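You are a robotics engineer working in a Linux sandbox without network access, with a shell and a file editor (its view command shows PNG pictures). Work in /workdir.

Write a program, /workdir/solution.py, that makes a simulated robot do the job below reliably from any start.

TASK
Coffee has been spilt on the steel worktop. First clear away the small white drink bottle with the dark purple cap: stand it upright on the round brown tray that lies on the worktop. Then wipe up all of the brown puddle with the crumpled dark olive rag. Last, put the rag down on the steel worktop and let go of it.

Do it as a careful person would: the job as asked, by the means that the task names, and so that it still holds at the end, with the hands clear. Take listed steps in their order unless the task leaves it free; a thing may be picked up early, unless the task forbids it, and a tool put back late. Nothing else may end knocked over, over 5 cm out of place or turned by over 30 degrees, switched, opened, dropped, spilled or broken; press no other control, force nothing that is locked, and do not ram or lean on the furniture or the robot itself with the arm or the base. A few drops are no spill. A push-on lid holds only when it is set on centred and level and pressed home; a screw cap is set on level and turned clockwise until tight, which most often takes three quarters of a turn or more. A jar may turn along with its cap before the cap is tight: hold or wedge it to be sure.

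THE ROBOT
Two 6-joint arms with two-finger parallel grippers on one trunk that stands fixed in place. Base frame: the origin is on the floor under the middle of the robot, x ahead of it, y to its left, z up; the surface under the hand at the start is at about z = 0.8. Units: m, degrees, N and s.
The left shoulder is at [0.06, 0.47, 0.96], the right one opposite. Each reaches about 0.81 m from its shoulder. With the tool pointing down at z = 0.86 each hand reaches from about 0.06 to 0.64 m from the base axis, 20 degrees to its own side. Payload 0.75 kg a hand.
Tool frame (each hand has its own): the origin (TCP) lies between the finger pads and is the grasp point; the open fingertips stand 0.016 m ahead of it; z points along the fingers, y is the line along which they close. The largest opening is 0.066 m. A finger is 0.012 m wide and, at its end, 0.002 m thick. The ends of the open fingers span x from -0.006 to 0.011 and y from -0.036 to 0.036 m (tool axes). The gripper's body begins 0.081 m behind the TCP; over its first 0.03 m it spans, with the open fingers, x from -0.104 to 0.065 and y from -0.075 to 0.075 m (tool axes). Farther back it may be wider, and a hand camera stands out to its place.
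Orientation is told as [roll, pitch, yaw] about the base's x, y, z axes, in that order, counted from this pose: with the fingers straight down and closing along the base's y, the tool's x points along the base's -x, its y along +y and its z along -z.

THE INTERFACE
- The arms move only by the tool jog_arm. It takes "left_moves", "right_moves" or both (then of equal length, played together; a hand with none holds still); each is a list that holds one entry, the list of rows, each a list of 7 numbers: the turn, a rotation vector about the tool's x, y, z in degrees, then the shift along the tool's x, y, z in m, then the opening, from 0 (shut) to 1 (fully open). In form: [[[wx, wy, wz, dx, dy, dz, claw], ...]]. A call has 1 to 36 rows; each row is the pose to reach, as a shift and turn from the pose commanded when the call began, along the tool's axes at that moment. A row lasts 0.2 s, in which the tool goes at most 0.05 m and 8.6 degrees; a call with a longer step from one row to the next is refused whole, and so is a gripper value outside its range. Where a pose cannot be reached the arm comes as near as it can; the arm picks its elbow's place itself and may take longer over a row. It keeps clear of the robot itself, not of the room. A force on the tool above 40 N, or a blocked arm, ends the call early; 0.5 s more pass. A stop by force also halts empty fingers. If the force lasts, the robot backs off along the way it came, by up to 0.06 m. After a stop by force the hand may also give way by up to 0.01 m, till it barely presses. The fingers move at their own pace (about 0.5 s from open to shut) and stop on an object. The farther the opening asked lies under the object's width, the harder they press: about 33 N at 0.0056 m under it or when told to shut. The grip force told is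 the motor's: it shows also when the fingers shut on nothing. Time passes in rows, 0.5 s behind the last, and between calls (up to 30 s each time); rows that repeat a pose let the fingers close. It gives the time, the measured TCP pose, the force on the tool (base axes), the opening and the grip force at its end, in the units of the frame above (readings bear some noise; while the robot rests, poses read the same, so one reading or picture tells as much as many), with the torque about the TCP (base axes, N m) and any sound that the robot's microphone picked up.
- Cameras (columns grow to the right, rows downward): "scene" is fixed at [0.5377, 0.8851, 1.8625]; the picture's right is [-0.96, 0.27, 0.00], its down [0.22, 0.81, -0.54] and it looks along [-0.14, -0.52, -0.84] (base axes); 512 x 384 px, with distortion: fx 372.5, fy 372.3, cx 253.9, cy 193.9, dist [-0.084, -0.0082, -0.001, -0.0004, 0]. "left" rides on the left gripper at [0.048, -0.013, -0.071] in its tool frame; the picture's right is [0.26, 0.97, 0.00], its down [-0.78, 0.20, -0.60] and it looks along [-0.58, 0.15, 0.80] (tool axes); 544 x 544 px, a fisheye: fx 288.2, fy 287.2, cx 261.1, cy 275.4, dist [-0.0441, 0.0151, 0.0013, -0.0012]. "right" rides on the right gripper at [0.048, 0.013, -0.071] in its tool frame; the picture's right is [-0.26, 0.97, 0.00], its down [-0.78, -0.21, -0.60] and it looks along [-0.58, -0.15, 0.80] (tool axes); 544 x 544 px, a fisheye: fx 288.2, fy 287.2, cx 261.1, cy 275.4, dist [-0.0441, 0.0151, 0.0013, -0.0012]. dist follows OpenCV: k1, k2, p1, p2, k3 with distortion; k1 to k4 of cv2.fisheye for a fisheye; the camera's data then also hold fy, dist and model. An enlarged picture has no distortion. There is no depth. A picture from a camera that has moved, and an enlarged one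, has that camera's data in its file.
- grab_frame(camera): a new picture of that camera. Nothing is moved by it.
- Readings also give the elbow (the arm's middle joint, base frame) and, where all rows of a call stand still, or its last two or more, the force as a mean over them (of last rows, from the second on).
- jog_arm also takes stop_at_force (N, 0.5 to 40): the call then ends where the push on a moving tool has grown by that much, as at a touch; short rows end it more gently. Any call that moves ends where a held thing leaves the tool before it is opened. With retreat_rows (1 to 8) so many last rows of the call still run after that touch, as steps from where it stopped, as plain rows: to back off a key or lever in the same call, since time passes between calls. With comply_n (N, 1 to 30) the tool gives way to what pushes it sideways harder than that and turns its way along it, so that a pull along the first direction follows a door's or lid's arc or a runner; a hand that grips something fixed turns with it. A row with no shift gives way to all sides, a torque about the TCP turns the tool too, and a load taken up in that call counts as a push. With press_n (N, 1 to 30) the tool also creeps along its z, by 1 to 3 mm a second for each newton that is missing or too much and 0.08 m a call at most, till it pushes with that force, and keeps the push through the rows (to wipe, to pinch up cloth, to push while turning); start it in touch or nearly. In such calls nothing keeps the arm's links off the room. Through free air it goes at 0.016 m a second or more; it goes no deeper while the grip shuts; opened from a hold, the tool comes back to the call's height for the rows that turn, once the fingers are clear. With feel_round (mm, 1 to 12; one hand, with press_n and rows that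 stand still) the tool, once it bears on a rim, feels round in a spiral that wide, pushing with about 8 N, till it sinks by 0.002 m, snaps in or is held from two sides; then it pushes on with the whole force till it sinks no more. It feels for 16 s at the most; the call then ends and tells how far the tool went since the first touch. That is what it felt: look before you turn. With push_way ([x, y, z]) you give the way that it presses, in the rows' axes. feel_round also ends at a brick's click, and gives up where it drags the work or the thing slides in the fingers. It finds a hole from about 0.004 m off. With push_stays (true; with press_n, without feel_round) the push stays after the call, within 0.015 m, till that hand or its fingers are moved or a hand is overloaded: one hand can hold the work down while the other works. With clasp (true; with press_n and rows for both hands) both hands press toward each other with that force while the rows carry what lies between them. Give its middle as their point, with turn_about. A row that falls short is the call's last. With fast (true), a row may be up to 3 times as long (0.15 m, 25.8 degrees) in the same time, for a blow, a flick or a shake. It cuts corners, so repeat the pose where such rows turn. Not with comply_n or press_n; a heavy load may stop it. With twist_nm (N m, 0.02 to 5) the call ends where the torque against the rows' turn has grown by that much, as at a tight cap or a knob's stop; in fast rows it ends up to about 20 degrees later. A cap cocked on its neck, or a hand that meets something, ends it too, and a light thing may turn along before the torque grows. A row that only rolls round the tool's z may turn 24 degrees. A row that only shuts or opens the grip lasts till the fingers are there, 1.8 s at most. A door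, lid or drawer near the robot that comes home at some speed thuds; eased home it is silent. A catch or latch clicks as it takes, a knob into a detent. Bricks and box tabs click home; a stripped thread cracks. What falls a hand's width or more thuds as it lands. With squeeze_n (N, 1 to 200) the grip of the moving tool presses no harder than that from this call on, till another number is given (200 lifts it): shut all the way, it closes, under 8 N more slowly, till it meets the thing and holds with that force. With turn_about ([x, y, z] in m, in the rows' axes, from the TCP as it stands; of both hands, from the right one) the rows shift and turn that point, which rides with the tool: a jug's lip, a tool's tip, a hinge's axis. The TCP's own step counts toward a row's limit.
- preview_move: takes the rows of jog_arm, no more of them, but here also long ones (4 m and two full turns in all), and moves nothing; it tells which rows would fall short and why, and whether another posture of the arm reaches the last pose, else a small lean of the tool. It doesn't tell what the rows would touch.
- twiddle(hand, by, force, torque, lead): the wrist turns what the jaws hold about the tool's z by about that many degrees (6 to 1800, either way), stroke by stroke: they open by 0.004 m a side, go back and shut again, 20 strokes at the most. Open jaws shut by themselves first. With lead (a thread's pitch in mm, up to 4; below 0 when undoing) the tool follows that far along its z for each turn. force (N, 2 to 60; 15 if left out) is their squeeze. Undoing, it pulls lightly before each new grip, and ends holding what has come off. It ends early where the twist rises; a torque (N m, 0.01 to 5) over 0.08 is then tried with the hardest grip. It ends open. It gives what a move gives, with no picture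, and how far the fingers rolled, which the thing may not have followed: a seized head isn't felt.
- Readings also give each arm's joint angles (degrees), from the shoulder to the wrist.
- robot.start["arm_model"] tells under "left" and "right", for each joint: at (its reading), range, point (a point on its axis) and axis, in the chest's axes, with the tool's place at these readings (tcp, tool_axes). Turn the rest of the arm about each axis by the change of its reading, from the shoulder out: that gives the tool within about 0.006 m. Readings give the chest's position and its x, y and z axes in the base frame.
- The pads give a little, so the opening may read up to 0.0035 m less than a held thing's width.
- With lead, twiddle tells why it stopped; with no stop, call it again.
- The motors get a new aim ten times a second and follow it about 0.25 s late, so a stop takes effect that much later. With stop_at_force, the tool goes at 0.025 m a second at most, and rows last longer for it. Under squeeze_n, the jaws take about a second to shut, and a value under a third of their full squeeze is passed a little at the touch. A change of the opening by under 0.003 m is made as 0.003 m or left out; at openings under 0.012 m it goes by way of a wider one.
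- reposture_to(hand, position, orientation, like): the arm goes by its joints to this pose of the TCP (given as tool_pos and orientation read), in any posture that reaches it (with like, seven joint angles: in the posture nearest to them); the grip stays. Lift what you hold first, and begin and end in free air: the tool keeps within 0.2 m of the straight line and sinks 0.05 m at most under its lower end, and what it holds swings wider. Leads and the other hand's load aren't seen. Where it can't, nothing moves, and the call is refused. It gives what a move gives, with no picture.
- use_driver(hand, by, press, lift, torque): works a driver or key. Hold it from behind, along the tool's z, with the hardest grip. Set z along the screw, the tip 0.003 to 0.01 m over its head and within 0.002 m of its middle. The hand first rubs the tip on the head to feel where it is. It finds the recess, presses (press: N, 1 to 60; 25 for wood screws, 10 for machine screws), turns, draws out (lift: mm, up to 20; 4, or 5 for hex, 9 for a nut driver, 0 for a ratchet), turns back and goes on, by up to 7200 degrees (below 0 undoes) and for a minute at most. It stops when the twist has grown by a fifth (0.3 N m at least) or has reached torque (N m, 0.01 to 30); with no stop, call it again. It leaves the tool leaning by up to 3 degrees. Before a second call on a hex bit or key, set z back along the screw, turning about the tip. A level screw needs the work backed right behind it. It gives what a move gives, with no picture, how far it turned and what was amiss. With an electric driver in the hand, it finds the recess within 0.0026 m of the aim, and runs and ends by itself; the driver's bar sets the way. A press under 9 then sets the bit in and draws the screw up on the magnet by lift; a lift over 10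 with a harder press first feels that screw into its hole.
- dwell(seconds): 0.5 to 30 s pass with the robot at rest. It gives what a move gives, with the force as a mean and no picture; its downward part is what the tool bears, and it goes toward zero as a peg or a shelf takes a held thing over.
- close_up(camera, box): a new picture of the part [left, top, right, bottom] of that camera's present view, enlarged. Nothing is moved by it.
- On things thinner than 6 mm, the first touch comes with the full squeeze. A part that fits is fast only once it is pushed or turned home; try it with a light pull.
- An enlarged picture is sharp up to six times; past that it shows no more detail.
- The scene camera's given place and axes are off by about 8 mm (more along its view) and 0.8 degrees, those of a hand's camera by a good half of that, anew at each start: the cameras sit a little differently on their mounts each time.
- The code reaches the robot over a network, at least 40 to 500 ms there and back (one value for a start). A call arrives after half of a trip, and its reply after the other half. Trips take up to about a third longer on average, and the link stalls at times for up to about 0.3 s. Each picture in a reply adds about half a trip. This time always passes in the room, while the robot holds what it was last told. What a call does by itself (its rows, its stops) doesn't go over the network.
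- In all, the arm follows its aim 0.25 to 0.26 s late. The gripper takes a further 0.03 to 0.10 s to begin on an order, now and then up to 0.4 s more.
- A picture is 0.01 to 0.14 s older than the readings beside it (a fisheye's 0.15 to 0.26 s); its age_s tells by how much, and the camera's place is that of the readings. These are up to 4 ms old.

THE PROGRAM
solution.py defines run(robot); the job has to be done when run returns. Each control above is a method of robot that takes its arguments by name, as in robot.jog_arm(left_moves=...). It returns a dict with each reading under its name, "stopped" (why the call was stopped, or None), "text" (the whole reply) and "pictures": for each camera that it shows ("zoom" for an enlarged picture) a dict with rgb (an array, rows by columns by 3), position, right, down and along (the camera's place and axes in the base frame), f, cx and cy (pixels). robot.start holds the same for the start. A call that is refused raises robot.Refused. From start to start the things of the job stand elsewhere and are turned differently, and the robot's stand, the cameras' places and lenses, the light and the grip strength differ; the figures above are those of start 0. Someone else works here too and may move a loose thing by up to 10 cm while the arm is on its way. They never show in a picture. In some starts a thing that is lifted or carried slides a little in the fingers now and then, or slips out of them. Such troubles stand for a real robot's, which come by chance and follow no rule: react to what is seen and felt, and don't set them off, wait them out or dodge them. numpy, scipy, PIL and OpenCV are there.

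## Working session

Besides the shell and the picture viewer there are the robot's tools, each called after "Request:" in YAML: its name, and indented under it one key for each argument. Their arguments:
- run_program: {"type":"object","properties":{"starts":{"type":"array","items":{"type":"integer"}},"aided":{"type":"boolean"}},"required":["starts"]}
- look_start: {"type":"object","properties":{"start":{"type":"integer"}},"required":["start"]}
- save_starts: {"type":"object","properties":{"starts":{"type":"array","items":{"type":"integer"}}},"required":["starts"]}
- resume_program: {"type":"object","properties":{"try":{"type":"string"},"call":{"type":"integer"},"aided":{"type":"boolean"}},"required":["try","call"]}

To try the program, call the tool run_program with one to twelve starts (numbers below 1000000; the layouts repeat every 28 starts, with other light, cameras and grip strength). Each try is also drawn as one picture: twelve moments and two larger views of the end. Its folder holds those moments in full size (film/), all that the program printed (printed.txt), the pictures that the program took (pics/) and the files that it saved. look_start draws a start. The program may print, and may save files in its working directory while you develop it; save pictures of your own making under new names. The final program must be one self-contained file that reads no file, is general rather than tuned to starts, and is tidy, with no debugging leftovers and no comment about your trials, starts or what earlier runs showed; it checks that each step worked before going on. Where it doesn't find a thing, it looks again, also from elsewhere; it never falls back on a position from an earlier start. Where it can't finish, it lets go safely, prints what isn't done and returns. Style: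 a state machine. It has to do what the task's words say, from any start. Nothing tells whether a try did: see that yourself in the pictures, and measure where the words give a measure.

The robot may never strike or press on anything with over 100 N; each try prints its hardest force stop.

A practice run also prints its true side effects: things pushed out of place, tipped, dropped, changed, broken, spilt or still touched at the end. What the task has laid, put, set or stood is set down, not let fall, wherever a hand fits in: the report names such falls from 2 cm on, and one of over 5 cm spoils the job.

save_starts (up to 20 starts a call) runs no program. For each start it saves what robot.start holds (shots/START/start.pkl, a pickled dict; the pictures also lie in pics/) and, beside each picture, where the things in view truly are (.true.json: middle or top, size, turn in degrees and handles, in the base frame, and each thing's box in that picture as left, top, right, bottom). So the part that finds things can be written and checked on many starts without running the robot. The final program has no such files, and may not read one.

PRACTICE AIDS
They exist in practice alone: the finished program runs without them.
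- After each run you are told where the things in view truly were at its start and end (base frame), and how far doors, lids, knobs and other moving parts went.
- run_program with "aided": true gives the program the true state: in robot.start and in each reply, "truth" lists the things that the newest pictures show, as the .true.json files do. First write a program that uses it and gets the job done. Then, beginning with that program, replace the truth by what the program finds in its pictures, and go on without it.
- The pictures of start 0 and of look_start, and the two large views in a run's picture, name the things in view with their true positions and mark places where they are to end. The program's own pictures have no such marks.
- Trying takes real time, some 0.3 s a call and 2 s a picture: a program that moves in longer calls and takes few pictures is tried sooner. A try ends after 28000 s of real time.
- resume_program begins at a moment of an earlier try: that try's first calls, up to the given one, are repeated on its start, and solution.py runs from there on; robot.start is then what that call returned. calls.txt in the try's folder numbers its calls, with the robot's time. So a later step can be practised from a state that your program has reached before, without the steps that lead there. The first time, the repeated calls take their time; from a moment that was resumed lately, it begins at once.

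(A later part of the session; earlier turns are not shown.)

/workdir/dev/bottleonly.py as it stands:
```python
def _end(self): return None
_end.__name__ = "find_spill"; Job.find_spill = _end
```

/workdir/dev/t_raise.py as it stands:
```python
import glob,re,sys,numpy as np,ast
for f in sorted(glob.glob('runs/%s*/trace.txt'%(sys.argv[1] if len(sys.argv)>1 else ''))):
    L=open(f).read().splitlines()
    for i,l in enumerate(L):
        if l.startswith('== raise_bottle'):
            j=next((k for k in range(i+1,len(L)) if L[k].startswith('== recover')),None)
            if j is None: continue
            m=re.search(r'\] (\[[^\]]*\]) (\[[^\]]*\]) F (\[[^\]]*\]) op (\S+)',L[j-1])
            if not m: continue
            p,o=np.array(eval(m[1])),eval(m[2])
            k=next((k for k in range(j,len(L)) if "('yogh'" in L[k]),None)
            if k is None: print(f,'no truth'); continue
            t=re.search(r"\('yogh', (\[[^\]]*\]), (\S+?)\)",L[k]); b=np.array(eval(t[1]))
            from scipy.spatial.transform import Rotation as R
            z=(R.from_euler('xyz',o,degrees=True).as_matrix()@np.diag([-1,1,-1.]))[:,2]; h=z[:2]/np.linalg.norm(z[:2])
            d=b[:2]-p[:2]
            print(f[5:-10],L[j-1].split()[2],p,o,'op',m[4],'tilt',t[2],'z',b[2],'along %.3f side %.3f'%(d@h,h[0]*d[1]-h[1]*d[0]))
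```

```bash
cd /workdir; python3 dev/t_raise.py 034; cut -c1-185 runs/034_start113/trace.txt | sed -n '/^  21 /,/^  135 /p' | grep -v "find_cap\|find_lying"
```

```text
034_start113 r [ 0.5108 -0.1349  0.9815] [10.5, -65.7, -6.0] op 0.035 tilt 90 z 0.831 along -0.086 side -0.026
034_start113 r [ 0.4734 -0.1305  0.9803] [-5.9, -65.5, 77.3] op 0.0354 tilt 0 z 0.893 along 0.027 side 0.002
  21 t62.1 r n2 d[-0.002 -0.004  0.003] [0.5716, -0.2312, 0.8342] [18.5, 19.1, -44.5] F [1.4, 0.9, 5.4] op 0.066  
  22 grab_frame {'camera': 'right'} [('yogh', [0.516, -0.163, 0.834], 88), ('serv', [0.53, 0.18, 0.812], 0), ('wipi', [0.579, -0.127, 0.812], None)]
  23 t64.7 r n6 d[0. 0. 0.] [0.5719, -0.2314, 0.8326] [18.5, 19.0, -44.7] F [8.0, 2.5, 4.5] op 0.0354  
  24 t65.7 r n1 d[0. 0. 0.] [0.5718, -0.2314, 0.8324] [18.5, 19.1, -44.7] F [6.5, 0.8, 5.0] op 0.0354  
== raise_bottle
  25 t67.0 r n3 d[ 0.005  0.004 -0.013] [0.5678, -0.233, 0.8328] [17.2, 19.7, -45.0] F [-10.8, -1.7, -4.5] op 0.0354  
  26 t68.4 r n3 d[ 0.003  0.008 -0.013] [0.5679, -0.2328, 0.8354] [17.0, 19.8, -45.1] F [-7.6, -0.4, -9.1] op 0.0354  
  27 t69.6 r n2 d[ 0.002  0.007 -0.01 ] [0.5724, -0.2323, 0.8446] [18.5, 18.8, -44.7] F [18.7, 5.7, -8.6] op 0.0352  
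  28 t71.8 r n7 d[-0.061  0.007 -0.044] [0.6185, -0.2846, 0.8869] [19.1, 8.9, -44.7] F [-26.4, -5.1, -5.4] op 0.035  
  29 t73.5 r n5 d[ 0.014  0.002 -0.011] [0.6127, -0.28, 0.8906] [16.4, -0.2, -46.7] F [27.7, 8.2, 1.1] op 0.035  
  30 t75.6 r n6 d[ 0.024  0.012 -0.038] [0.5955, -0.2638, 0.9208] [13.5, -12.0, -43.3] F [26.6, 10.0, -2.5] op 0.035  
  31 t77.3 r n5 d[ 0.015  0.017 -0.037] [0.5827, -0.2403, 0.9554] [13.7, -22.3, -43.0] F [18.5, 9.5, -5.8] op 0.035  
  32 t79.3 r n6 d[ 0.014  0.028 -0.025] [0.5794, -0.2092, 0.9777] [12.5, -32.5, -34.4] F [22.3, 16.0, -2.3] op 0.035  
  33 t81.5 r n7 d[ 0.016  0.025 -0.027] [0.5642, -0.1766, 0.9966] [10.5, -42.8, -23.7] F [20.4, 18.3, -1.6] op 0.035  
  34 t83.7 r n7 d[ 0.016  0.018 -0.025] [0.5408, -0.1523, 1.0068] [8.3, -53.1, -13.2] F [17.1, 17.2, -4.1] op 0.035  
  35 t85.8 r n7 d[ 0.016  0.013 -0.027] [0.5116, -0.1358, 1.0124] [5.2, -63.4, -1.5] F [14.5, 16.4, -5.5] op 0.035  
== stand_bottle
  36 t89.4 r n14 d[0. 0. 0.] [0.5108, -0.1364, 0.993] [9.4, -65.1, -5.2] F [1.2, 2.8, 3.3] op 0.035  
  37 t93.0 r n14 d[0. 0. 0.] [0.5112, -0.1352, 0.9823] [10.3, -65.7, -5.9] F [0.8, 2.3, 6.1] op 0.035  
  38 t96.5 r n14 d[0. 0. 0.] [0.5108, -0.1349, 0.9815] [10.5, -65.7, -6.0] F [0.5, 2.1, 6.0] op 0.035  
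== recover_bottle
  39 t100.1 r n14 d[0. 0. 0.] [0.5107, -0.1345, 0.981] [10.6, -65.8, -5.9] F [-1.4, 1.0, 6.0] op 0.0352  
  40 t103.7 r n14 d[0. 0. 0.] [0.5106, -0.1341, 0.9808] [10.7, -65.8, -6.0] F [-1.9, -1.3, 6.1] op 0.0352  
  41 t106.8 r n6 d[0. 0. 0.] [0.5099, -0.1337, 0.9812] [11.1, -65.9, -6.4] F [0.4, 1.0, 1.3] op 0.066  ['heard: thud']
  42 t107.8 r n1 d[0. 0. 0.] [0.5098, -0.1339, 0.9808] [10.9, -65.8, -6.2] F [-2.6, -2.4, -0.7] op 0.066  
  43 t109.5 r n5 d[-0.009  0.001 -0.104] [0.4223, -0.1408, 1.0156] [6.8, -65.2, -2.4] F [10.1, 12.7, -3.2] op 0.066  
== find_bottle
  44 t111.3 r n5 d[-0.077  0.004 -0.035] [0.4204, -0.1419, 1.094] [5.0, -64.6, -0.4] F [0.1, -0.3, -9.0] op 0.066  
  45 t115.1 r n15 d[ 0.058 -0.316 -0.165] [0.2649, -0.4721, 1.1029] [2.1, -1.2, -0.5] F [-8.5, 2.0, -10.3] op 0.066  
  46 t118.7 l n14 d[-0.017 -0.331  0.007] [0.2815, 0.1453, 1.0974] [0.5, -24.4, -55.8] F [-7.0, 10.9, -8.1] op 0.066  
  47 grab_frame {'camera': 'left'} [('yogh', [0.428, -0.169, 0.831], 90), ('serv', [0.53, 0.18, 0.812], 0), ('wipi', [0.585, -0.126, 0.812], None)]
  48 t122.8 l n14 d[ 0.249  0.174 -0.114] [0.2725, 0.4657, 1.0976] [-0.7, 0.1, -0.7] F [-7.1, -2.0, -10.2] op 0.066  
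  49 t126.0 r n12 d[0.014 0.23  0.011] [0.2515, -0.2462, 1.0977] [-0.1, -24.2, 49.7] F [-5.2, -9.0, -8.4] op 0.066  
  50 grab_frame {'camera': 'right'} [('yogh', [0.428, -0.169, 0.831], 90), ('serv', [0.53, 0.18, 0.812], 0), ('wipi', [0.585, -0.126, 0.812], None)]
== grasp_cap
  51 t134.7 r n36 d[-0.005 -0.019  0.169] [0.3172, -0.1973, 0.9518] [-10.6, 20.4, -168.4] F [0.2, 0.5, 6.4] op 0.066  
  52 t135.8 r n2 d[-0.006  0.005  0.004] [0.3135, -0.202, 0.9441] [-9.9, 19.7, -168.1] F [1.9, 2.2, 6.7] op 0.066  
  53 grab_frame {'camera': 'right'} [('yogh', [0.428, -0.169, 0.831], 90), ('serv', [0.53, 0.18, 0.812], 0), ('wipi', [0.585, -0.126, 0.812], None)]
  54 t138.5 r n7 d[-0.008  0.009  0.07 ] [0.329, -0.1934, 0.8757] [-9.9, 19.8, -168.3] F [1.9, 2.9, 7.0] op 0.066  
  55 grab_frame {'camera': 'right'} [('yogh', [0.428, -0.169, 0.831], 90), ('serv', [0.53, 0.18, 0.812], 0), ('wipi', [0.585, -0.126, 0.812], None)]
  56 t140.8 r n5 d[-0.002  0.004  0.048] [0.338, -0.19, 0.8256] [-9.4, 19.0, -168.1] F [-8.4, -8.4, 4.7] op 0.066  
  57 t142.0 r n2 d[ 0.006 -0.003 -0.002] [0.3435, -0.1869, 0.8293] [-10.3, 19.7, -168.7] F [-4.1, -5.4, 4.0] op 0.066  
  58 grab_frame {'camera': 'right'} [('yogh', [0.428, -0.169, 0.831], 90), ('serv', [0.53, 0.18, 0.812], 0), ('wipi', [0.585, -0.126, 0.812], None)]
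  59 t144.6 r n6 d[0. 0. 0.] [0.3445, -0.1869, 0.8293] [-10.1, 19.9, -168.6] F [-2.6, -3.8, 3.5] op 0.0354  
  60 t145.6 r n1 d[0. 0. 0.] [0.3445, -0.1869, 0.8292] [-10.3, 19.8, -168.7] F [-5.1, -4.7, 2.5] op 0.0354  
== raise_bottle
  61 t146.9 r n3 d[ 0.005 -0.003 -0.014] [0.3416, -0.1895, 0.8312] [-9.2, 18.4, -168.1] F [-0.3, 0.4, -12.8] op 0.0354  
  62 t148.3 r n3 d[ 0.007 -0.004 -0.011] [0.3428, -0.1872, 0.8423] [-10.3, 19.2, -169.5] F [0.8, 3.1, -12.8] op 0.0354  
  63 t150.5 r n7 d[-0.06  -0.002 -0.044] [0.2792, -0.2027, 0.8688] [-10.1, 11.4, -168.1] F [7.8, 10.2, -8.7] op 0.0354  
  64 t152.5 r n6 d[ 0.013 -0.003 -0.026] [0.2845, -0.204, 0.903] [-9.6, -0.1, -168.5] F [-10.7, -9.3, -2.0] op 0.0352  
  65 t154.4 r n6 d[ 0.022 -0.006 -0.024] [0.3056, -0.1965, 0.9275] [-8.4, -10.7, -168.3] F [-12.1, -10.2, -4.4] op 0.0352  
  66 t156.4 r n6 d[ 0.019 -0.014 -0.029] [0.3272, -0.183, 0.9522] [-7.4, -21.8, -172.0] F [-14.5, -9.9, -6.2] op 0.0352  
  67 t159.6 r n12 d[ 0.026 -0.061 -0.028] [0.3575, -0.1235, 0.9751] [-6.6, -31.8, 160.0] F [-16.5, -11.5, -6.7] op 0.0352  
  68 t162.8 r n12 d[ 0.021 -0.048 -0.028] [0.4042, -0.0927, 0.991] [-5.1, -42.2, 131.8] F [-18.8, -11.6, -6.8] op 0.0352  
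  69 t165.9 r n12 d[ 0.02  -0.033 -0.032] [0.455, -0.1003, 0.9841] [-2.0, -52.4, 102.1] F [21.8, 10.4, -6.1] op 0.0352  
  70 t169.3 r n13 d[ 0.002 -0.013 -0.041] [0.4724, -0.131, 1.0097] [-2.1, -63.0, 74.6] F [18.5, 8.1, -7.2] op 0.0352  
== stand_bottle
  71 t172.9 r n14 d[0. 0. 0.] [0.4726, -0.1307, 0.9893] [-6.0, -64.6, 77.9] F [2.6, 0.0, 2.9] op 0.0352  
  72 t176.4 r n14 d[0. 0. 0.] [0.4734, -0.1306, 0.9803] [-5.8, -65.4, 77.2] F [-0.9, 0.0, 6.5] op 0.0354  
  73 t180.0 r n14 d[0. 0. 0.] [0.4734, -0.1305, 0.9803] [-5.9, -65.5, 77.3] F [-1.5, -0.7, 6.5] op 0.0354  
== recover_bottle
  74 t183.6 r n14 d[0. 0. 0.] [0.4733, -0.1304, 0.9802] [-6.0, -65.5, 77.4] F [-0.3, -0.2, 6.7] op 0.0354  
  75 t187.2 r n14 d[0. 0. 0.] [0.4732, -0.1303, 0.9802] [-5.8, -65.5, 77.2] F [0.6, -1.3, 6.5] op 0.0354  
  76 t189.3 r n6 d[0. 0. 0.] [0.4734, -0.131, 0.9788] [-6.6, -65.2, 78.0] F [0.8, 0.9, 4.6] op 0.066  
  77 t190.3 r n1 d[0. 0. 0.] [0.4733, -0.1311, 0.9785] [-6.5, -65.2, 77.9] F [1.2, 0.6, 5.3] op 0.066  
  78 t192.1 r n5 d[-0.008 -0.    -0.103] [0.4454, -0.2154, 1.0175] [-3.5, -64.5, 75.2] F [13.1, 6.1, -3.5] op 0.066  
== find_bottle
  79 t193.9 r n5 d[-0.074 -0.002 -0.035] [0.4434, -0.2186, 1.0932] [-1.9, -64.2, 73.8] F [0.0, 2.4, -8.5] op 0.066  
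  80 t198.5 r n19 d[ 0.12   0.088 -0.267] [0.268, -0.468, 1.1026] [0.8, -1.0, 0.1] F [1.1, 0.6, -7.1] op 0.066  
  81 t202.1 l n14 d[-0.011 -0.326  0.002] [0.2807, 0.144, 1.0997] [0.5, -24.3, -56.2] F [-5.5, 10.5, -6.3] op 0.066  
  82 grab_frame {'camera': 'left'} [('yogh', [0.48, -0.104, 0.893], 0), ('serv', [0.53, 0.18, 0.812], 0), ('wipi', [0.585, -0.126, 0.811], None)]
== locate_tray
  83 grab_frame {'camera': 'scene'} [('yogh', [0.48, -0.104, 0.893], 0), ('serv', [0.53, 0.18, 0.812], 0), ('wipi', [0.585, -0.126, 0.811], None)]
     find_tray [0.5   0.205 0.805]
== choose_carrier
== hover_by_cap
  84 t205.8 l n10 d[-0.175  0.001  0.146] [0.404, -0.0402, 1.0387] [0.3, -60.8, -56.5] F [-9.0, 11.1, 0.5] op 0.066  
  85 grab_frame {'camera': 'left'} [('yogh', [0.48, -0.104, 0.893], 0), ('serv', [0.53, 0.18, 0.812], 0), ('wipi', [0.585, -0.126, 0.811], None)]
== grasp_cap
  86 t208.8 l n8 d[-0.     0.037  0.083] [0.4758, -0.0817, 0.9989] [-0.6, -64.4, -52.2] F [-10.1, 11.5, 2.2] op 0.066  
  87 grab_frame {'camera': 'left'} [('yogh', [0.48, -0.104, 0.893], 0), ('serv', [0.53, 0.18, 0.812], 0), ('wipi', [0.585, -0.126, 0.811], None)]
  88 t211.0 l n5 d[ 0.005 -0.001  0.043] [0.4978, -0.1106, 0.9759] [-0.4, -64.6, -52.4] F [-18.2, 22.6, -0.9] op 0.066  
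  89 grab_frame {'camera': 'left'} [('yogh', [0.48, -0.104, 0.893], 0), ('serv', [0.53, 0.18, 0.812], 0), ('wipi', [0.585, -0.126, 0.811], None)]
  90 t213.7 l n6 d[0. 0. 0.] [0.498, -0.1109, 0.9763] [1.0, -64.6, -53.8] F [-17.0, 21.4, -0.8] op 0.0338  
  91 t214.7 l n1 d[0. 0. 0.] [0.4981, -0.111, 0.9763] [1.0, -64.6, -53.8] F [-14.9, 19.8, -0.9] op 0.0338  
== carry_bottle
  92 t216.4 l n5 d[-0.036  0.    -0.017] [0.4983, -0.1111, 0.9877] [0.7, -62.2, -53.5] F [-3.1, 2.3, -8.1] op 0.0338  
  93 t218.0 l n4 d[-0.025  0.    -0.013] [0.4988, -0.1119, 0.9917] [0.3, -62.4, -53.3] F [0.1, -2.2, -13.6] op 0.0338  
  94 t219.6 l n4 d[-0.022  0.    -0.011] [0.4999, -0.1126, 0.9975] [0.9, -63.1, -53.8] F [10.7, -15.1, -16.6] op 0.0338  
  95 t221.0 l n3 d[-0.017  0.    -0.009] [0.5016, -0.1122, 1.0002] [1.7, -63.4, -54.0] F [20.1, -24.9, -18.6] op 0.0338  
  96 t222.1 l n3 d[-0.014  0.    -0.007] [0.4995, -0.1132, 1.0006] [1.4, -63.4, -54.2] F [7.6, -9.2, 2.5] op 0.0338 stopped in row 2 (left hand): the force on the tool passed its limit 
  97 t223.9 l n5 d[-0.005 -0.029 -0.027] [0.4665, -0.113, 0.9833] [1.1, -61.5, -55.9] F [20.1, -27.9, -5.0] op 0.0338  
  98 t226.3 l n5 d[-0.029  0.    -0.016] [0.4639, -0.1127, 1.0295] [0.4, -66.1, -55.6] F [-6.0, 7.0, -2.9] op 0.0 stopped in row 5 (left hand): the held thing left the tool; the command
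== recover_bottle
  99 t228.6 l n6 d[0. 0. 0.] [0.4637, -0.1128, 1.0295] [0.5, -66.1, -55.8] F [-1.4, 1.0, 1.1] op 0.066  
  100 t229.6 l n1 d[0. 0. 0.] [0.4637, -0.1128, 1.0295] [0.5, -66.1, -55.8] F [-0.4, -0.4, 0.8] op 0.066  
  101 t231.3 l n5 d[-0.009  0.    -0.104] [0.414, -0.0387, 1.0677] [0.6, -65.0, -55.8] F [13.4, -18.3, 1.2] op 0.066  
== find_bottle
  102 t232.7 l n3 d[-0.029  0.    -0.014] [0.4141, -0.0383, 1.0943] [0.5, -64.5, -55.6] F [-0.6, -0.1, -8.8] op 0.066  
  103 t235.5 l n10 d[ 0.091 -0.008 -0.204] [0.2797, 0.1413, 1.1093] [0.4, -27.0, -56.4] F [8.9, -12.9, 5.4] op 0.066  
  104 grab_frame {'camera': 'left'} [('yogh', [0.448, -0.112, 0.893], 0), ('serv', [0.53, 0.18, 0.812], 0), ('wipi', [0.585, -0.126, 0.812], None)]
== locate_tray
  105 grab_frame {'camera': 'scene'} [('yogh', [0.448, -0.112, 0.893], 0), ('serv', [0.53, 0.18, 0.812], 0), ('wipi', [0.585, -0.126, 0.812], None)]
     find_tray [0.5   0.205 0.805]
== choose_carrier
== hover_by_cap
  106 t239.0 l n9 d[-0.146 -0.021  0.149] [0.369, -0.0302, 1.049] [-0.4, -55.5, -58.0] F [-10.1, 14.1, -1.3] op 0.066  
  107 grab_frame {'camera': 'left'} [('yogh', [0.448, -0.112, 0.893], 0), ('serv', [0.53, 0.18, 0.812], 0), ('wipi', [0.585, -0.126, 0.812], None)]
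== choose_carrier
== hover_by_cap
  108 t240.8 l n3 d[-0.013  0.029  0.027] [0.4056, -0.0403, 1.0438] [0.1, -62.3, -56.0] F [-9.9, 14.4, -1.9] op 0.066  
  109 grab_frame {'camera': 'left'} [('yogh', [0.448, -0.112, 0.893], 0), ('serv', [0.53, 0.18, 0.812], 0), ('wipi', [0.585, -0.126, 0.812], None)]
== grasp_cap
  110 t243.5 l n7 d[0.013 0.006 0.068] [0.4411, -0.0836, 1.0021] [0.0, -60.7, -55.2] F [-13.9, 18.1, -2.1] op 0.066  
  111 grab_frame {'camera': 'left'} [('yogh', [0.448, -0.112, 0.893], 0), ('serv', [0.53, 0.18, 0.812], 0), ('wipi', [0.585, -0.126, 0.812], None)]
  112 t245.9 l n6 d[ 0.001 -0.001  0.053] [0.4668, -0.121, 0.9734] [-0.1, -59.7, -55.3] F [-16.8, 23.8, -2.0] op 0.066  
  113 grab_frame {'camera': 'left'} [('yogh', [0.448, -0.112, 0.893], 0), ('serv', [0.53, 0.18, 0.812], 0), ('wipi', [0.585, -0.126, 0.812], None)]
  114 t247.6 l n2 d[-0.005 -0.001 -0.003] [0.4674, -0.1218, 0.9768] [0.3, -59.6, -55.7] F [-13.9, 22.3, -3.2] op 0.066  
  115 grab_frame {'camera': 'left'} [('yogh', [0.448, -0.112, 0.893], 0), ('serv', [0.53, 0.18, 0.812], 0), ('wipi', [0.585, -0.126, 0.812], None)]
  116 t249.2 l n2 d[ 0.002 -0.002 -0.004] [0.4659, -0.1203, 0.9687] [0.0, -59.2, -55.3] F [12.5, -15.7, 2.3] op 0.066  
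  117 t250.4 l n2 d[-0.006 -0.001 -0.007] [0.4633, -0.1191, 0.9613] [0.1, -58.9, -55.4] F [18.5, -25.9, -1.0] op 0.066  
  118 t251.7 l n3 d[-0.014  0.    -0.008] [0.463, -0.1189, 0.9779] [0.3, -60.1, -55.4] F [14.7, -19.1, -3.3] op 0.066  
  119 grab_frame {'camera': 'left'} [('yogh', [0.448, -0.112, 0.893], 0), ('serv', [0.53, 0.18, 0.812], 0), ('wipi', [0.585, -0.126, 0.812], None)]
  120 t254.4 l n6 d[0. 0. 0.] [0.4613, -0.1195, 0.9779] [0.8, -60.1, -56.5] F [15.7, -23.7, 0.0] op 0.0348  
  121 t255.4 l n1 d[0. 0. 0.] [0.4613, -0.1193, 0.9779] [0.8, -60.1, -56.5] F [14.8, -20.6, 0.3] op 0.0348  
== carry_bottle
  122 t257.1 l n5 d[-0.035  0.    -0.02 ] [0.4614, -0.1189, 0.9968] [-0.3, -58.4, -55.3] F [-1.1, -0.1, -13.4] op 0.0345  
  123 t258.5 l n3 d[-0.018 -0.    -0.011] [0.4632, -0.1195, 1.0061] [1.2, -58.9, -56.7] F [4.5, -7.6, -15.5] op 0.0345  
  124 t259.9 l n3 d[-0.01   0.    -0.006] [0.4634, -0.1202, 1.0098] [0.6, -59.1, -56.2] F [10.2, -13.3, -14.2] op 0.0345  
  125 t261.0 l n2 d[-0.007  0.    -0.004] [0.4628, -0.1209, 1.0114] [0.3, -59.4, -56.0] F [-2.9, 3.2, -1.9] op 0.0345 stopped in row 2 (left hand): the force on the tool passed its limi
  126 t262.8 l n5 d[ 0.007 -0.03  -0.025] [0.4271, -0.1168, 0.9864] [1.1, -57.4, -59.0] F [16.7, -27.3, -4.0] op 0.0343  
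  127 t264.4 l n4 d[-0.027  0.    -0.017] [0.4266, -0.1152, 1.0158] [0.9, -60.0, -58.7] F [8.0, -13.0, -7.2] op 0.0345  
  128 t265.8 l n3 d[ 0.005  0.014 -0.013] [0.4283, -0.0985, 1.0217] [0.6, -60.2, -57.9] F [15.8, -26.3, -2.4] op 0.0343  
  129 t268.1 l n8 d[ 0.028  0.05  -0.04 ] [0.4446, -0.0303, 1.019] [0.2, -60.7, -52.7] F [14.1, -21.1, -4.1] op 0.0343  
  130 t270.5 l n8 d[ 0.023  0.054 -0.038] [0.4599, 0.0382, 1.0216] [0.3, -60.1, -47.2] F [15.4, -17.3, -4.6] op 0.0343  
  131 t272.9 l n8 d[ 0.023  0.058 -0.032] [0.4766, 0.1057, 1.0192] [-0.2, -60.5, -41.0] F [14.1, -12.8, -6.1] op 0.0343  
  132 t275.3 l n8 d[ 0.017  0.062 -0.028] [0.4925, 0.1745, 1.0176] [-0.2, -60.1, -34.5] F [13.4, -10.0, -6.9] op 0.0345  
  133 t276.8 l n4 d[ 0.005  0.029 -0.01 ] [0.4993, 0.2062, 1.0184] [0.0, -60.0, -31.3] F [17.5, -8.7, -5.7] op 0.0343  
  134 grab_frame {'camera': 'scene'} [('yogh', [0.485, 0.209, 0.935], 2), ('serv', [0.53, 0.18, 0.812], 0), ('wipi', [0.585, -0.126, 0.812], None)]
     find_tray [0.5   0.205 0.805]
== set_bottle_down
  135 t280.9 l n14 d[0. 0. 0.] [0.4997, 0.2093, 1.0052] [0.3, -62.4, -31.0] F [0.9, -1.4, 4.3] op 0.0343  
```

View /workdir/runs/034_start113/film.png

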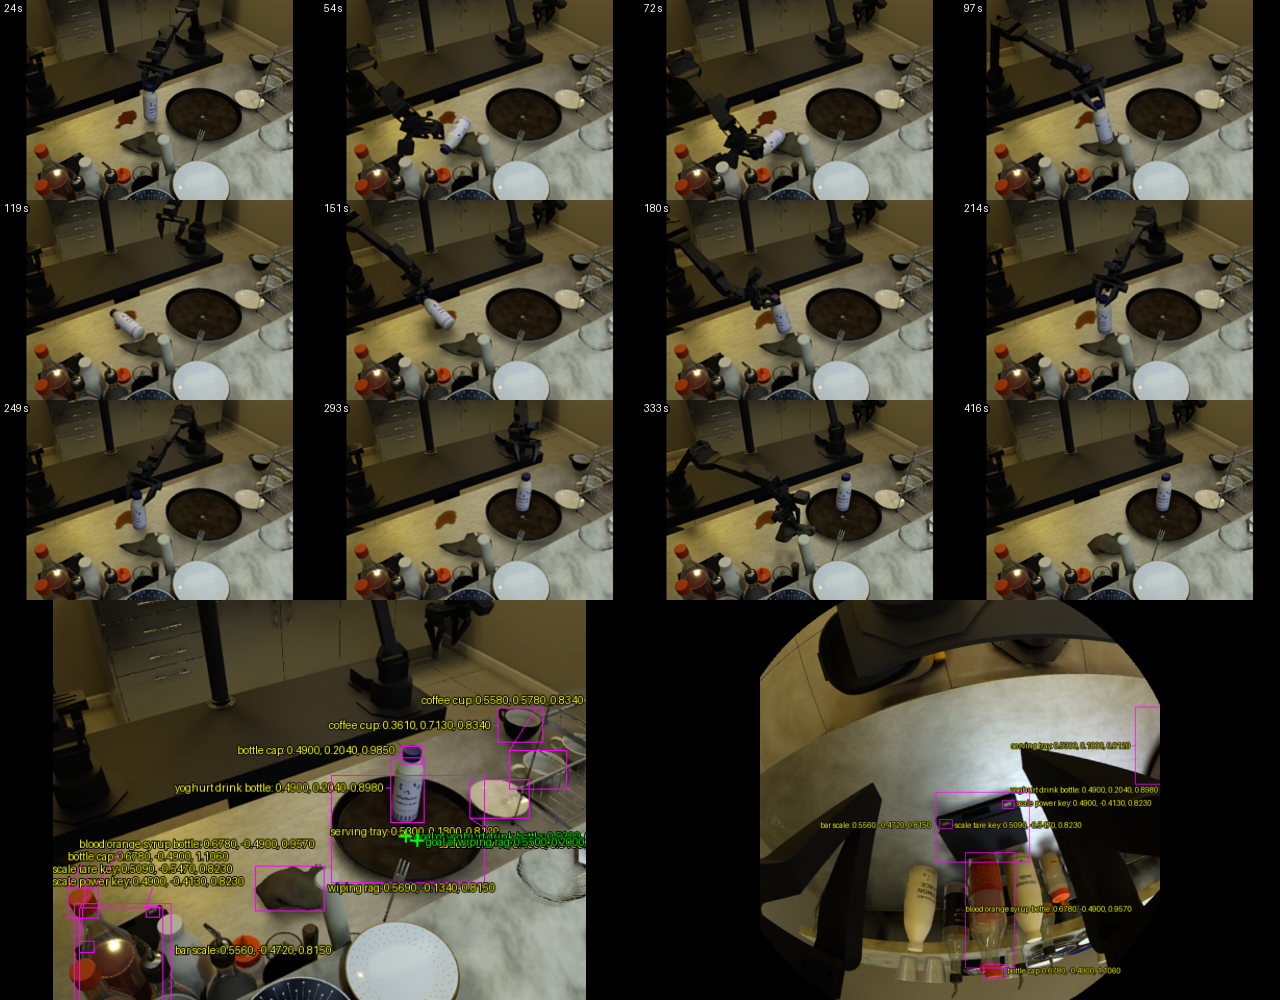

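```bash
cd /workdir; cat src/*.py dev/topple.py dev/bottleonly.py dev/trace.py > solution.py; python3 -m py_compile solution.py
```

```text
(no output)
```

Request:
run_program:
  starts: [78,79,80,81,82,83,84,85]
  aided: true

```text
start 78: the program ran to its end; ended at 78 s after 55 calls; force stops 0; side effects: none; picture: runs/035_start78/film.png
truly, at the start (base frame, m): yoghurt drink bottle middle [0.464, -0.062, 0.893], turned 77.0 degrees; serving tray middle [0.53, 0.18, 0.812], turned -90.0 degrees; wiping rag middle [0.578, -0.125, 0.814], its own corners [[0.513, -0.073, 0.802], [0.602, -0.043, 0.802], [0.583, -0.035, 0.804], [0.509, -0.235, 0.811]], 31% lying open; steel worktop top [0.55, 0.2, 0.8], turned -90.0 degrees; bottle cap middle [0.464, -0.062, 0.98], turned 77.0 degrees; tumbler middle [0.5, -0.92, 0.846], turned -90.0 degrees; bottle cap middle [0.698, -0.668, 1.034], turned -145.0 degrees; bar scale middle [0.556, -0.472, 0.815], turned -82.0 degrees; scale power key middle [0.49, -0.412, 0.823], slid to -0.0 (shut 0.0, open 0.002); lemon juice bottle middle [0.698, -0.668, 0.919], turned -145.0 degrees; blood orange syrup bottle middle [0.678, -0.49, 0.957], turned 20.0 degrees; bottle cap middle [0.678, -0.49, 1.106], turned 20.0 degrees
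truly, at the end (base frame, m): yoghurt drink bottle middle [0.506, 0.137, 0.898], turned 97.0 degrees; serving tray middle [0.53, 0.18, 0.812], turned -90.0 degrees; wiping rag middle [0.578, -0.125, 0.814], its own corners [[0.513, -0.073, 0.802], [0.602, -0.043, 0.802], [0.583, -0.035, 0.804], [0.509, -0.235, 0.811]], 31% lying open; steel worktop top [0.55, 0.2, 0.8], turned -90.0 degrees; scale power key middle [0.49, -0.412, 0.823], slid to -0.0 (shut 0.0, open 0.002); coffee cup middle [0.361, 0.713, 0.834], turned -178.0 degrees; scale tare key middle [0.509, -0.547, 0.823], slid to -0.0 (shut 0.0, open 0.002); bar scale middle [0.556, -0.472, 0.815], turned -82.0 degrees; bottle cap middle [0.678, -0.49, 1.106], turned 20.0 degrees; coffee cup middle [0.558, 0.578, 0.834], turned -117.0 degrees; saucer middle [0.57, 0.439, 0.81], turned -90.0 degrees; bottle cap middle [0.506, 0.137, 0.985], turned 97.0 degrees; blood orange syrup bottle middle [0.678, -0.49, 0.957], turned 20.0 degrees
truly, parts that move: scale power key slides from 0 (shut) to 2 (open) mm: -0 at the start, -0 to -0 on the way, -0 at the end; scale tare key slides from 0 (shut) to 2 (open) mm: -0 at the start, -0 to -0 on the way, -0 at the end
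tip -43
Done: the bottle stands on the tray, the puddle is wiped up, the rag is put down.
find_bott@0 locate_tr@5 choose_ca@6 hover_by_@6 grasp_cap@8 carry_bot@14 find_bott@27 locate_tr@29 choose_ca@30 hover_by_@30 grasp_cap@32 carry_bot@38 set_bottl@45 check_bot@51 find_spil@55 t 77.8

start 79: the program ran to its end; ended at 471 s after 224 calls; force stops 0; side effects: yoghurt drink tipped; rag was laid on the spill, not wiped over it; picture: runs/035_start79/film.png
truly, at the start (base frame, m): yoghurt drink bottle middle [0.395, -0.094, 0.893], turned 92.0 degrees; serving tray middle [0.48, 0.13, 0.812], turned -90.0 degrees; wiping rag middle [0.528, -0.175, 0.814], its own corners [[0.463, -0.123, 0.802], [0.552, -0.093, 0.802], [0.533, -0.085, 0.804], [0.459, -0.285, 0.811]], 31% lying open; steel worktop top [0.5, 0.15, 0.8], turned -90.0 degrees; bottle cap middle [0.395, -0.094, 0.98], turned 93.0 degrees; scale power key middle [0.44, -0.462, 0.823], slid to -0.0 (shut 0.0, open 0.002); saucer middle [0.52, 0.389, 0.81], turned -90.0 degrees; mint sprig middle [0.673, -0.283, 0.837], turned -90.0 degrees; ribbed glass middle [0.673, -0.283, 0.836], turned -90.0 degrees; bottle cap middle [0.686, -0.353, 0.949], turned -110.0 degrees; bar spoon middle [0.736, -0.225, 0.959], turned 132.0 degrees; steel muddler middle [0.719, -0.254, 0.883], turned -90.0 degrees
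truly, at the end (base frame, m): yoghurt drink bottle middle [0.483, -0.091, 0.831], turned 119.0 degrees; serving tray middle [0.48, 0.13, 0.812], turned -90.0 degrees; wiping rag middle [0.53, -0.178, 0.814], its own corners [[0.465, -0.125, 0.802], [0.557, -0.096, 0.802], [0.538, -0.089, 0.802], [0.458, -0.285, 0.811]], 31% lying open; steel worktop top [0.5, 0.15, 0.8], turned -90.0 degrees; coffee cup middle [0.311, 0.663, 0.834], turned -178.0 degrees; scale power key middle [0.44, -0.462, 0.823], slid to -0.0 (shut 0.0, open 0.002); coffee cup middle [0.508, 0.528, 0.834], turned -117.0 degrees; scale tare key middle [0.459, -0.597, 0.823], slid to -0.0 (shut 0.0, open 0.002); bottle cap middle [0.628, -0.54, 1.106], turned 20.0 degrees; bar scale middle [0.506, -0.522, 0.815], turned -82.0 degrees; saucer middle [0.52, 0.389, 0.81], turned -90.0 degrees; bottle cap middle [0.664, -0.446, 1.034], turned -98.0 degrees; blood orange syrup bottle middle [0.628, -0.54, 0.957], turned 20.0 degrees; coffee cup middle [0.495, 0.698, 0.834], turned -156.0 degrees; dish rack middle [0.696, 0.585, 0.966], turned -90.0 degrees; coconut milk bottle middle [0.664, -0.446, 0.919], turned -98.0 degrees
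truly, parts that move: scale power key slides from 0 (shut) to 2 (open) mm: -0 at the start, -0 to -0 on the way, -0 at the end; scale tare key slides from 0 (shut) to 2 (open) mm: -0 at the start, -0 to -0 on the way, -0 at the end
tip 41
Stopped: no success at the step 'find_bottle'. Not done: stand the bottle on the tray, wipe up the puddle, put the rag down.
find_bott@0 locate_tr@5 choose_ca@6 hover_by_@6 grasp_cap@8 carry_bot@26 find_bott@34 locate_tr@57 choose_ca@58 hover_by_@58 find_bott@60 locate_tr@84 choose_ca@85 hover_by_@85 find_bott@87 locate_tr@111 choose_ca@112 hover_by_@112 find_bott@114 locate_tr@138 choose_ca@139 hover_by_@139 find_bott@141 locate_tr@165 choose_ca@166 hover_by_@166 find_bott@168 locate_tr@192 choose_ca@193 hover_by_@193 find_bott@195 locate_tr@219 choose_ca@220 hover_by_@220 t 470.8

start 80: the program ran to its end; ended at 234 s after 120 calls; force stops 0; side effects: rag was laid on the spill, not wiped over it; picture: runs/035_start80/film.png
truly, at the start (base frame, m): yoghurt drink bottle middle [0.416, -0.056, 0.893], turned 82.0 degrees; serving tray middle [0.567, 0.174, 0.812], turned 90.0 degrees; wiping rag middle [0.528, -0.125, 0.814], its own corners [[0.463, -0.073, 0.802], [0.552, -0.043, 0.802], [0.533, -0.036, 0.804], [0.459, -0.235, 0.811]], 31% lying open; steel worktop top [0.5, 0.2, 0.8], turned -90.0 degrees; bottle cap middle [0.416, -0.056, 0.98], turned 82.0 degrees; saucer middle [0.521, 0.439, 0.81], turned -90.0 degrees
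truly, at the end (base frame, m): yoghurt drink bottle middle [0.548, 0.185, 0.898], turned 168.0 degrees; serving tray middle [0.567, 0.174, 0.812], turned 90.0 degrees; wiping rag middle [0.528, -0.125, 0.814], its own corners [[0.463, -0.073, 0.802], [0.552, -0.043, 0.802], [0.533, -0.036, 0.804], [0.459, -0.235, 0.812]], 31% lying open; steel worktop top [0.5, 0.2, 0.8], turned -90.0 degrees; scale power key middle [0.44, -0.413, 0.823], slid to -0.0 (shut 0.0, open 0.002); scale tare key middle [0.459, -0.547, 0.823], slid to -0.0 (shut 0.0, open 0.002); bottle cap middle [0.628, -0.49, 1.106], turned 20.0 degrees; coffee cup middle [0.311, 0.713, 0.834], turned -178.0 degrees; bar scale middle [0.506, -0.472, 0.815], turned -82.0 degrees; coffee cup middle [0.508, 0.578, 0.834], turned -117.0 degrees; saucer middle [0.521, 0.439, 0.81], turned -90.0 degrees; blood orange syrup bottle middle [0.628, -0.49, 0.957], turned 20.0 degrees; bottle cap middle [0.664, -0.396, 1.034], turned -98.0 degrees; bottle cap middle [0.548, 0.185, 0.985], turned 168.0 degrees; bottle cap middle [0.648, -0.668, 1.034], turned -145.0 degrees
truly, parts that move: scale power key slides from 0 (shut) to 2 (open) mm: -0 at the start, -0 to -0 on the way, -0 at the end; scale tare key slides from 0 (shut) to 2 (open) mm: -0 at the start, -0 to -0 on the way, -0 at the end
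tip -72
STOP 47 raise_bottle stopped in row 5 (right hand): the held thing left the tool; the commanded pose is now the
Done: the bottle stands on the tray, the puddle is wiped up, the rag is put down.
find_bott@0 locate_tr@4 choose_ca@5 hover_by_@5 grasp_cap@7 carry_bot@13 find_bott@26 grasp_cap@32 raise_bot@42 recover_b@47 find_bott@50 grasp_cap@57 raise_bot@67 stand_bot@77 recover_b@83 find_bott@88 locate_tr@92 choose_ca@93 hover_by_@93 grasp_cap@95 carry_bot@101 set_bottl@110 check_bot@116 find_spil@120 t 233.8

start 81: the program ran to its end; ended at 75 s after 55 calls; force stops 0; side effects: none; picture: runs/035_start81/film.png
truly, at the start (base frame, m): yoghurt drink bottle middle [0.435, -0.048, 0.893], turned 89.0 degrees; serving tray middle [0.53, 0.18, 0.812], turned -90.0 degrees; wiping rag middle [0.578, -0.125, 0.814], its own corners [[0.513, -0.073, 0.802], [0.602, -0.043, 0.802], [0.583, -0.035, 0.804], [0.509, -0.235, 0.811]], 31% lying open; steel worktop top [0.55, 0.2, 0.8], turned -90.0 degrees; bottle cap middle [0.435, -0.048, 0.98], turned 89.0 degrees; scale power key middle [0.49, -0.412, 0.823], slid to -0.0 (shut 0.0, open 0.002); bottle cap middle [0.736, -0.303, 0.949], turned -110.0 degrees; bar scale middle [0.556, -0.472, 0.815], turned -82.0 degrees; mint sprig middle [0.723, -0.233, 0.837], turned -90.0 degrees; bottle cap middle [0.714, -0.396, 1.034], turned -98.0 degrees; ribbed glass middle [0.723, -0.233, 0.836], turned -90.0 degrees; squeeze bottle middle [0.736, -0.303, 0.869], turned -110.0 degrees; coconut milk bottle middle [0.714, -0.396, 0.919], turned -98.0 degrees; steel muddler middle [0.769, -0.204, 0.883], turned -90.0 degrees; bar spoon middle [0.786, -0.175, 0.959], turned 132.0 degrees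; scale tare key middle [0.509, -0.547, 0.823], slid to -0.0 (shut 0.0, open 0.002)
truly, at the end (base frame, m): yoghurt drink bottle middle [0.492, 0.202, 0.898], turned 113.0 degrees; serving tray middle [0.53, 0.18, 0.812], turned -90.0 degrees; wiping rag middle [0.578, -0.125, 0.814], its own corners [[0.513, -0.073, 0.802], [0.602, -0.043, 0.802], [0.583, -0.035, 0.804], [0.509, -0.235, 0.811]], 31% lying open; steel worktop top [0.55, 0.2, 0.8], turned -90.0 degrees; scale power key middle [0.49, -0.412, 0.823], slid to -0.0 (shut 0.0, open 0.002); bottle cap middle [0.492, 0.202, 0.985], turned 113.0 degrees; scale tare key middle [0.509, -0.547, 0.823], slid to -0.0 (shut 0.0, open 0.002); coffee cup middle [0.361, 0.713, 0.834], turned -178.0 degrees; bar scale middle [0.556, -0.472, 0.815], turned -82.0 degrees; bottle cap middle [0.678, -0.49, 1.106], turned 20.0 degrees; coffee cup middle [0.558, 0.578, 0.834], turned -117.0 degrees; saucer middle [0.57, 0.439, 0.81], turned -90.0 degrees; blood orange syrup bottle middle [0.678, -0.49, 0.957], turned 20.0 degrees
truly, parts that move: scale power key slides from 0 (shut) to 2 (open) mm: -0 at the start, -0 to -0 on the way, -0 at the end; scale tare key slides from 0 (shut) to 2 (open) mm: -0 at the start, -0 to -0 on the way, -0 at the end
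tip -41
Done: the bottle stands on the tray, the puddle is wiped up, the rag is put down.
find_bott@0 locate_tr@4 choose_ca@5 hover_by_@5 grasp_cap@7 carry_bot@13 find_bott@26 locate_tr@29 choose_ca@30 hover_by_@30 grasp_cap@32 carry_bot@38 set_bottl@45 check_bot@51 find_spil@55 t 75.3

start 82: the program ran to its end; ended at 236 s after 143 calls; force stops 0; side effects: yoghurt drink tipped; yoghurt drink was dropped, not set down; picture: runs/035_start82/film.png
truly, at the start (base frame, m): yoghurt drink bottle middle [0.398, 0.003, 0.893], turned 91.0 degrees; serving tray middle [0.48, 0.23, 0.812], turned -90.0 degrees; wiping rag middle [0.528, -0.075, 0.814], its own corners [[0.463, -0.023, 0.802], [0.552, 0.007, 0.802], [0.533, 0.014, 0.804], [0.459, -0.185, 0.811]], 31% lying open; steel worktop top [0.5, 0.25, 0.8], turned -90.0 degrees; bottle cap middle [0.398, 0.003, 0.98], turned 91.0 degrees; saucer middle [0.521, 0.489, 0.81], turned -90.0 degrees; scale power key middle [0.44, -0.363, 0.823], slid to -0.0 (shut 0.0, open 0.002); bottle cap middle [0.686, -0.253, 0.949], turned -110.0 degrees; mint sprig middle [0.673, -0.183, 0.837], turned -90.0 degrees; ribbed glass middle [0.673, -0.183, 0.836], turned -90.0 degrees; bar spoon middle [0.736, -0.125, 0.959], turned 132.0 degrees; steel muddler middle [0.719, -0.154, 0.883], turned -90.0 degrees; bottle cap middle [0.664, -0.346, 1.034], turned -98.0 degrees; squeeze bottle middle [0.686, -0.253, 0.869], turned -110.0 degrees; bar scale middle [0.506, -0.422, 0.815], turned -82.0 degrees; coffee cup middle [0.508, 0.628, 0.834], turned -117.0 degrees
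truly, at the end (base frame, m): yoghurt drink bottle middle [0.447, -0.001, 0.831], turned 75.0 degrees; serving tray middle [0.48, 0.23, 0.812], turned -90.0 degrees; wiping rag middle [0.528, -0.075, 0.813], its own corners [[0.462, -0.023, 0.802], [0.556, 0.008, 0.802], [0.537, 0.017, 0.805], [0.458, -0.184, 0.812]], 31% lying open; steel worktop top [0.5, 0.25, 0.8], turned -90.0 degrees; scale tare key middle [0.459, -0.497, 0.823], slid to -0.0 (shut 0.0, open 0.002); scale power key middle [0.44, -0.363, 0.823], slid to -0.0 (shut 0.0, open 0.002); bottle cap middle [0.628, -0.44, 1.106], turned 20.0 degrees; bar scale middle [0.506, -0.422, 0.815], turned -82.0 degrees; saucer middle [0.521, 0.489, 0.81], turned -90.0 degrees; coffee cup middle [0.508, 0.628, 0.834], turned -117.0 degrees; blood orange syrup bottle middle [0.628, -0.44, 0.957], turned 20.0 degrees; coffee cup middle [0.311, 0.763, 0.834], turned -178.0 degrees; bottle cap middle [0.648, -0.618, 1.034], turned -145.0 degrees; bottle cap middle [0.664, -0.346, 1.034], turned -98.0 degrees
truly, parts that move: scale power key slides from 0 (shut) to 2 (open) mm: -0 at the start, -0 to -0 on the way, -0 at the end; scale tare key slides from 0 (shut) to 2 (open) mm: -0 at the start, -0 to -0 on the way, -0 at the end
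tip -13
Stopped: no success at the step 'find_bottle'. Not done: stand the bottle on the tray, wipe up the puddle, put the rag down.
find_bott@0 locate_tr@5 choose_ca@6 hover_by_@6 grasp_cap@8 carry_bot@15 find_bott@23 grasp_cap@29 recover_b@36 find_bott@39 grasp_cap@46 recover_b@53 find_bott@56 grasp_cap@63 recover_b@70 find_bott@73 grasp_cap@80 recover_b@87 find_bott@90 grasp_cap@97 recover_b@104 find_bott@107 grasp_cap@114 recover_b@121 find_bott@124 grasp_cap@131 recover_b@138 t 236.3

start 83: the program ran to its end; ended at 106 s after 63 calls; force stops 0; side effects: none; picture: runs/035_start83/film.png
truly, at the start (base frame, m): yoghurt drink bottle middle [0.413, -0.038, 0.893], turned 96.0 degrees; serving tray middle [0.474, 0.216, 0.812], turned 87.0 degrees; wiping rag middle [0.528, -0.075, 0.814], its own corners [[0.463, -0.023, 0.802], [0.552, 0.007, 0.802], [0.533, 0.014, 0.804], [0.459, -0.185, 0.811]], 31% lying open; steel worktop top [0.5, 0.25, 0.8], turned -90.0 degrees; bottle cap middle [0.413, -0.038, 0.98], turned 96.0 degrees; saucer middle [0.521, 0.489, 0.81], turned -90.0 degrees
truly, at the end (base frame, m): yoghurt drink bottle middle [0.473, 0.166, 0.898], turned 110.0 degrees; serving tray middle [0.474, 0.216, 0.812], turned 87.0 degrees; wiping rag middle [0.528, -0.075, 0.814], its own corners [[0.463, -0.023, 0.802], [0.552, 0.007, 0.802], [0.533, 0.014, 0.804], [0.459, -0.185, 0.811]], 31% lying open; steel worktop top [0.5, 0.25, 0.8], turned -90.0 degrees; scale tare key middle [0.459, -0.497, 0.823], slid to -0.0 (shut 0.0, open 0.002); scale power key middle [0.44, -0.363, 0.823], slid to -0.0 (shut 0.0, open 0.002); bottle cap middle [0.628, -0.44, 1.106], turned 20.0 degrees; bar scale middle [0.506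, -0.422, 0.815], turned -82.0 degrees; bottle cap middle [0.473, 0.166, 0.985], turned 110.0 degrees; saucer middle [0.521, 0.489, 0.81], turned -90.0 degrees; coffee cup middle [0.508, 0.628, 0.834], turned -117.0 degrees; coffee cup middle [0.311, 0.763, 0.834], turned -178.0 degrees; blood orange syrup bottle middle [0.628, -0.44, 0.957], turned 20.0 degrees; bottle cap middle [0.648, -0.618, 1.034], turned -145.0 degrees; bottle cap middle [0.664, -0.346, 1.034], turned -98.0 degrees
truly, parts that move: scale power key slides from 0 (shut) to 2 (open) mm: -0 at the start, -0 to -0 on the way, -0 at the end; scale tare key slides from 0 (shut) to 2 (open) mm: -0 at the start, -0 to -0 on the way, -0 at the end
tip 113
Done: the bottle stands on the tray, the puddle is wiped up, the rag is put down.
find_bott@0 locate_tr@4 choose_ca@5 hover_by_@5 grasp_cap@7 carry_bot@19 find_bott@29 locate_tr@32 choose_ca@33 hover_by_@33 grasp_cap@35 carry_bot@45 set_bottl@53 check_bot@59 find_spil@63 t 105.1

start 84: the program ran to its end; ended at 78 s after 57 calls; force stops 0; side effects: none; picture: runs/035_start84/film.png
truly, at the start (base frame, m): yoghurt drink bottle middle [0.405, -0.054, 0.893], turned -156.0 degrees; serving tray middle [0.48, 0.18, 0.812], turned -90.0 degrees; wiping rag middle [0.528, -0.125, 0.814], its own corners [[0.463, -0.073, 0.802], [0.552, -0.043, 0.802], [0.533, -0.035, 0.804], [0.459, -0.235, 0.811]], 31% lying open; steel worktop top [0.5, 0.2, 0.8], turned -90.0 degrees; bottle cap middle [0.405, -0.054, 0.98], turned -155.0 degrees; scale power key middle [0.44, -0.412, 0.823], slid to -0.0 (shut 0.0, open 0.002); saucer middle [0.52, 0.439, 0.81], turned -90.0 degrees; bottle cap middle [0.686, -0.303, 0.949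], turned -110.0 degrees; mint sprig middle [0.673, -0.233, 0.837], turned -90.0 degrees; ribbed glass middle [0.673, -0.233, 0.836], turned -90.0 degrees; bar spoon middle [0.736, -0.175, 0.959], turned 132.0 degrees; bottle cap middle [0.664, -0.396, 1.034], turned -98.0 degrees; steel muddler middle [0.719, -0.204, 0.883], turned -90.0 degrees; squeeze bottle middle [0.686, -0.303, 0.869], turned -110.0 degrees; bar scale middle [0.506, -0.472, 0.815], turned -82.0 degrees; coconut milk bottle middle [0.664, -0.396, 0.919], turned -98.0 degrees
truly, at the end (base frame, m): yoghurt drink bottle middle [0.455, 0.171, 0.898], turned -113.0 degrees; serving tray middle [0.48, 0.18, 0.812], turned -90.0 degrees; wiping rag middle [0.528, -0.125, 0.814], its own corners [[0.463, -0.073, 0.802], [0.552, -0.043, 0.802], [0.533, -0.035, 0.804], [0.459, -0.235, 0.811]], 31% lying open; steel worktop top [0.5, 0.2, 0.8], turned -90.0 degrees; scale power key middle [0.44, -0.412, 0.823], slid to -0.0 (shut 0.0, open 0.002); scale tare key middle [0.459, -0.547, 0.823], slid to -0.0 (shut 0.0, open 0.002); bottle cap middle [0.628, -0.49, 1.106], turned 20.0 degrees; coffee cup middle [0.311, 0.713, 0.834], turned -178.0 degrees; bar scale middle [0.506, -0.472, 0.815], turned -82.0 degrees; bottle cap middle [0.455, 0.171, 0.985], turned -113.0 degrees; coffee cup middle [0.508, 0.578, 0.834], turned -117.0 degrees; saucer middle [0.52, 0.439, 0.81], turned -90.0 degrees; blood orange syrup bottle middle [0.628, -0.49, 0.957], turned 20.0 degrees; bottle cap middle [0.664, -0.396, 1.034], turned -98.0 degrees; bottle cap middle [0.648, -0.668, 1.034], turned -145.0 degrees; coconut milk bottle middle [0.664, -0.396, 0.919], turned -98.0 degrees
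truly, parts that move: scale power key slides from 0 (shut) to 2 (open) mm: -0 at the start, -0 to -0 on the way, -0 at the end; scale tare key slides from 0 (shut) to 2 (open) mm: -0 at the start, -0 to -0 on the way, -0 at the end
tip -73
Done: the bottle stands on the tray, the puddle is wiped up, the rag is put down.
find_bott@0 locate_tr@5 choose_ca@6 hover_by_@6 grasp_cap@8 carry_bot@14 find_bott@27 locate_tr@30 choose_ca@31 hover_by_@31 grasp_cap@33 carry_bot@40 set_bottl@47 check_bot@53 find_spil@57 t 77.8

start 85: the program ran to its end; ended at 159 s after 94 calls; force stops 0; side effects: rag was laid on the spill, not wiped over it; picture: runs/035_start85/film.png
truly, at the start (base frame, m): yoghurt drink bottle middle [0.442, -0.053, 0.893], turned 101.0 degrees; serving tray middle [0.53, 0.18, 0.812], turned -90.0 degrees; wiping rag middle [0.578, -0.125, 0.814], its own corners [[0.513, -0.073, 0.802], [0.602, -0.043, 0.802], [0.583, -0.035, 0.804], [0.509, -0.235, 0.811]], 31% lying open; steel worktop top [0.55, 0.2, 0.8], turned -90.0 degrees; bottle cap middle [0.442, -0.053, 0.98], turned 101.0 degrees; scale power key middle [0.49, -0.412, 0.823], slid to -0.0 (shut 0.0, open 0.002); mint sprig middle [0.723, -0.233, 0.837], turned -90.0 degrees; bottle cap middle [0.736, -0.303, 0.949], turned -110.0 degrees; ribbed glass middle [0.723, -0.233, 0.836], turned -90.0 degrees
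truly, at the end (base frame, m): yoghurt drink bottle middle [0.536, 0.192, 0.898], turned 165.0 degrees; serving tray middle [0.53, 0.18, 0.812], turned -90.0 degrees; wiping rag middle [0.581, -0.128, 0.813], its own corners [[0.514, -0.079, 0.802], [0.603, -0.043, 0.802], [0.579, -0.041, 0.806], [0.51, -0.238, 0.811]], 31% lying open; steel worktop top [0.55, 0.2, 0.8], turned -90.0 degrees; scale power key middle [0.49, -0.412, 0.823], slid to -0.0 (shut 0.0, open 0.002); coffee cup middle [0.361, 0.713, 0.834], turned -178.0 degrees; scale tare key middle [0.509, -0.547, 0.823], slid to -0.0 (shut 0.0, open 0.002); bottle cap middle [0.536, 0.192, 0.985], turned 165.0 degrees; bar scale middle [0.556, -0.472, 0.815], turned -82.0 degrees; bottle cap middle [0.678, -0.49, 1.106], turned 20.0 degrees; coffee cup middle [0.558, 0.578, 0.834], turned -117.0 degrees; saucer middle [0.57, 0.439, 0.81], turned -90.0 degrees; blood orange syrup bottle middle [0.678, -0.49, 0.957], turned 20.0 degrees
truly, parts that move: scale power key slides from 0 (shut) to 2 (open) mm: -0 at the start, -0 to -0 on the way, -0 at the end; scale tare key slides from 0 (shut) to 2 (open) mm: -0 at the start, -0 to -0 on the way, -0 at the end
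tip -48
Done: the bottle stands on the tray, the puddle is wiped up, the rag is put down.
find_bott@0 locate_tr@4 choose_ca@5 hover_by_@5 grasp_cap@7 carry_bot@13 find_bott@26 grasp_cap@32 raise_bot@44 stand_bot@55 recover_b@58 find_bott@63 locate_tr@67 choose_ca@68 hover_by_@68 grasp_cap@70 carry_bot@76 set_bottl@84 check_bot@90 find_spil@94 t 158.7
```

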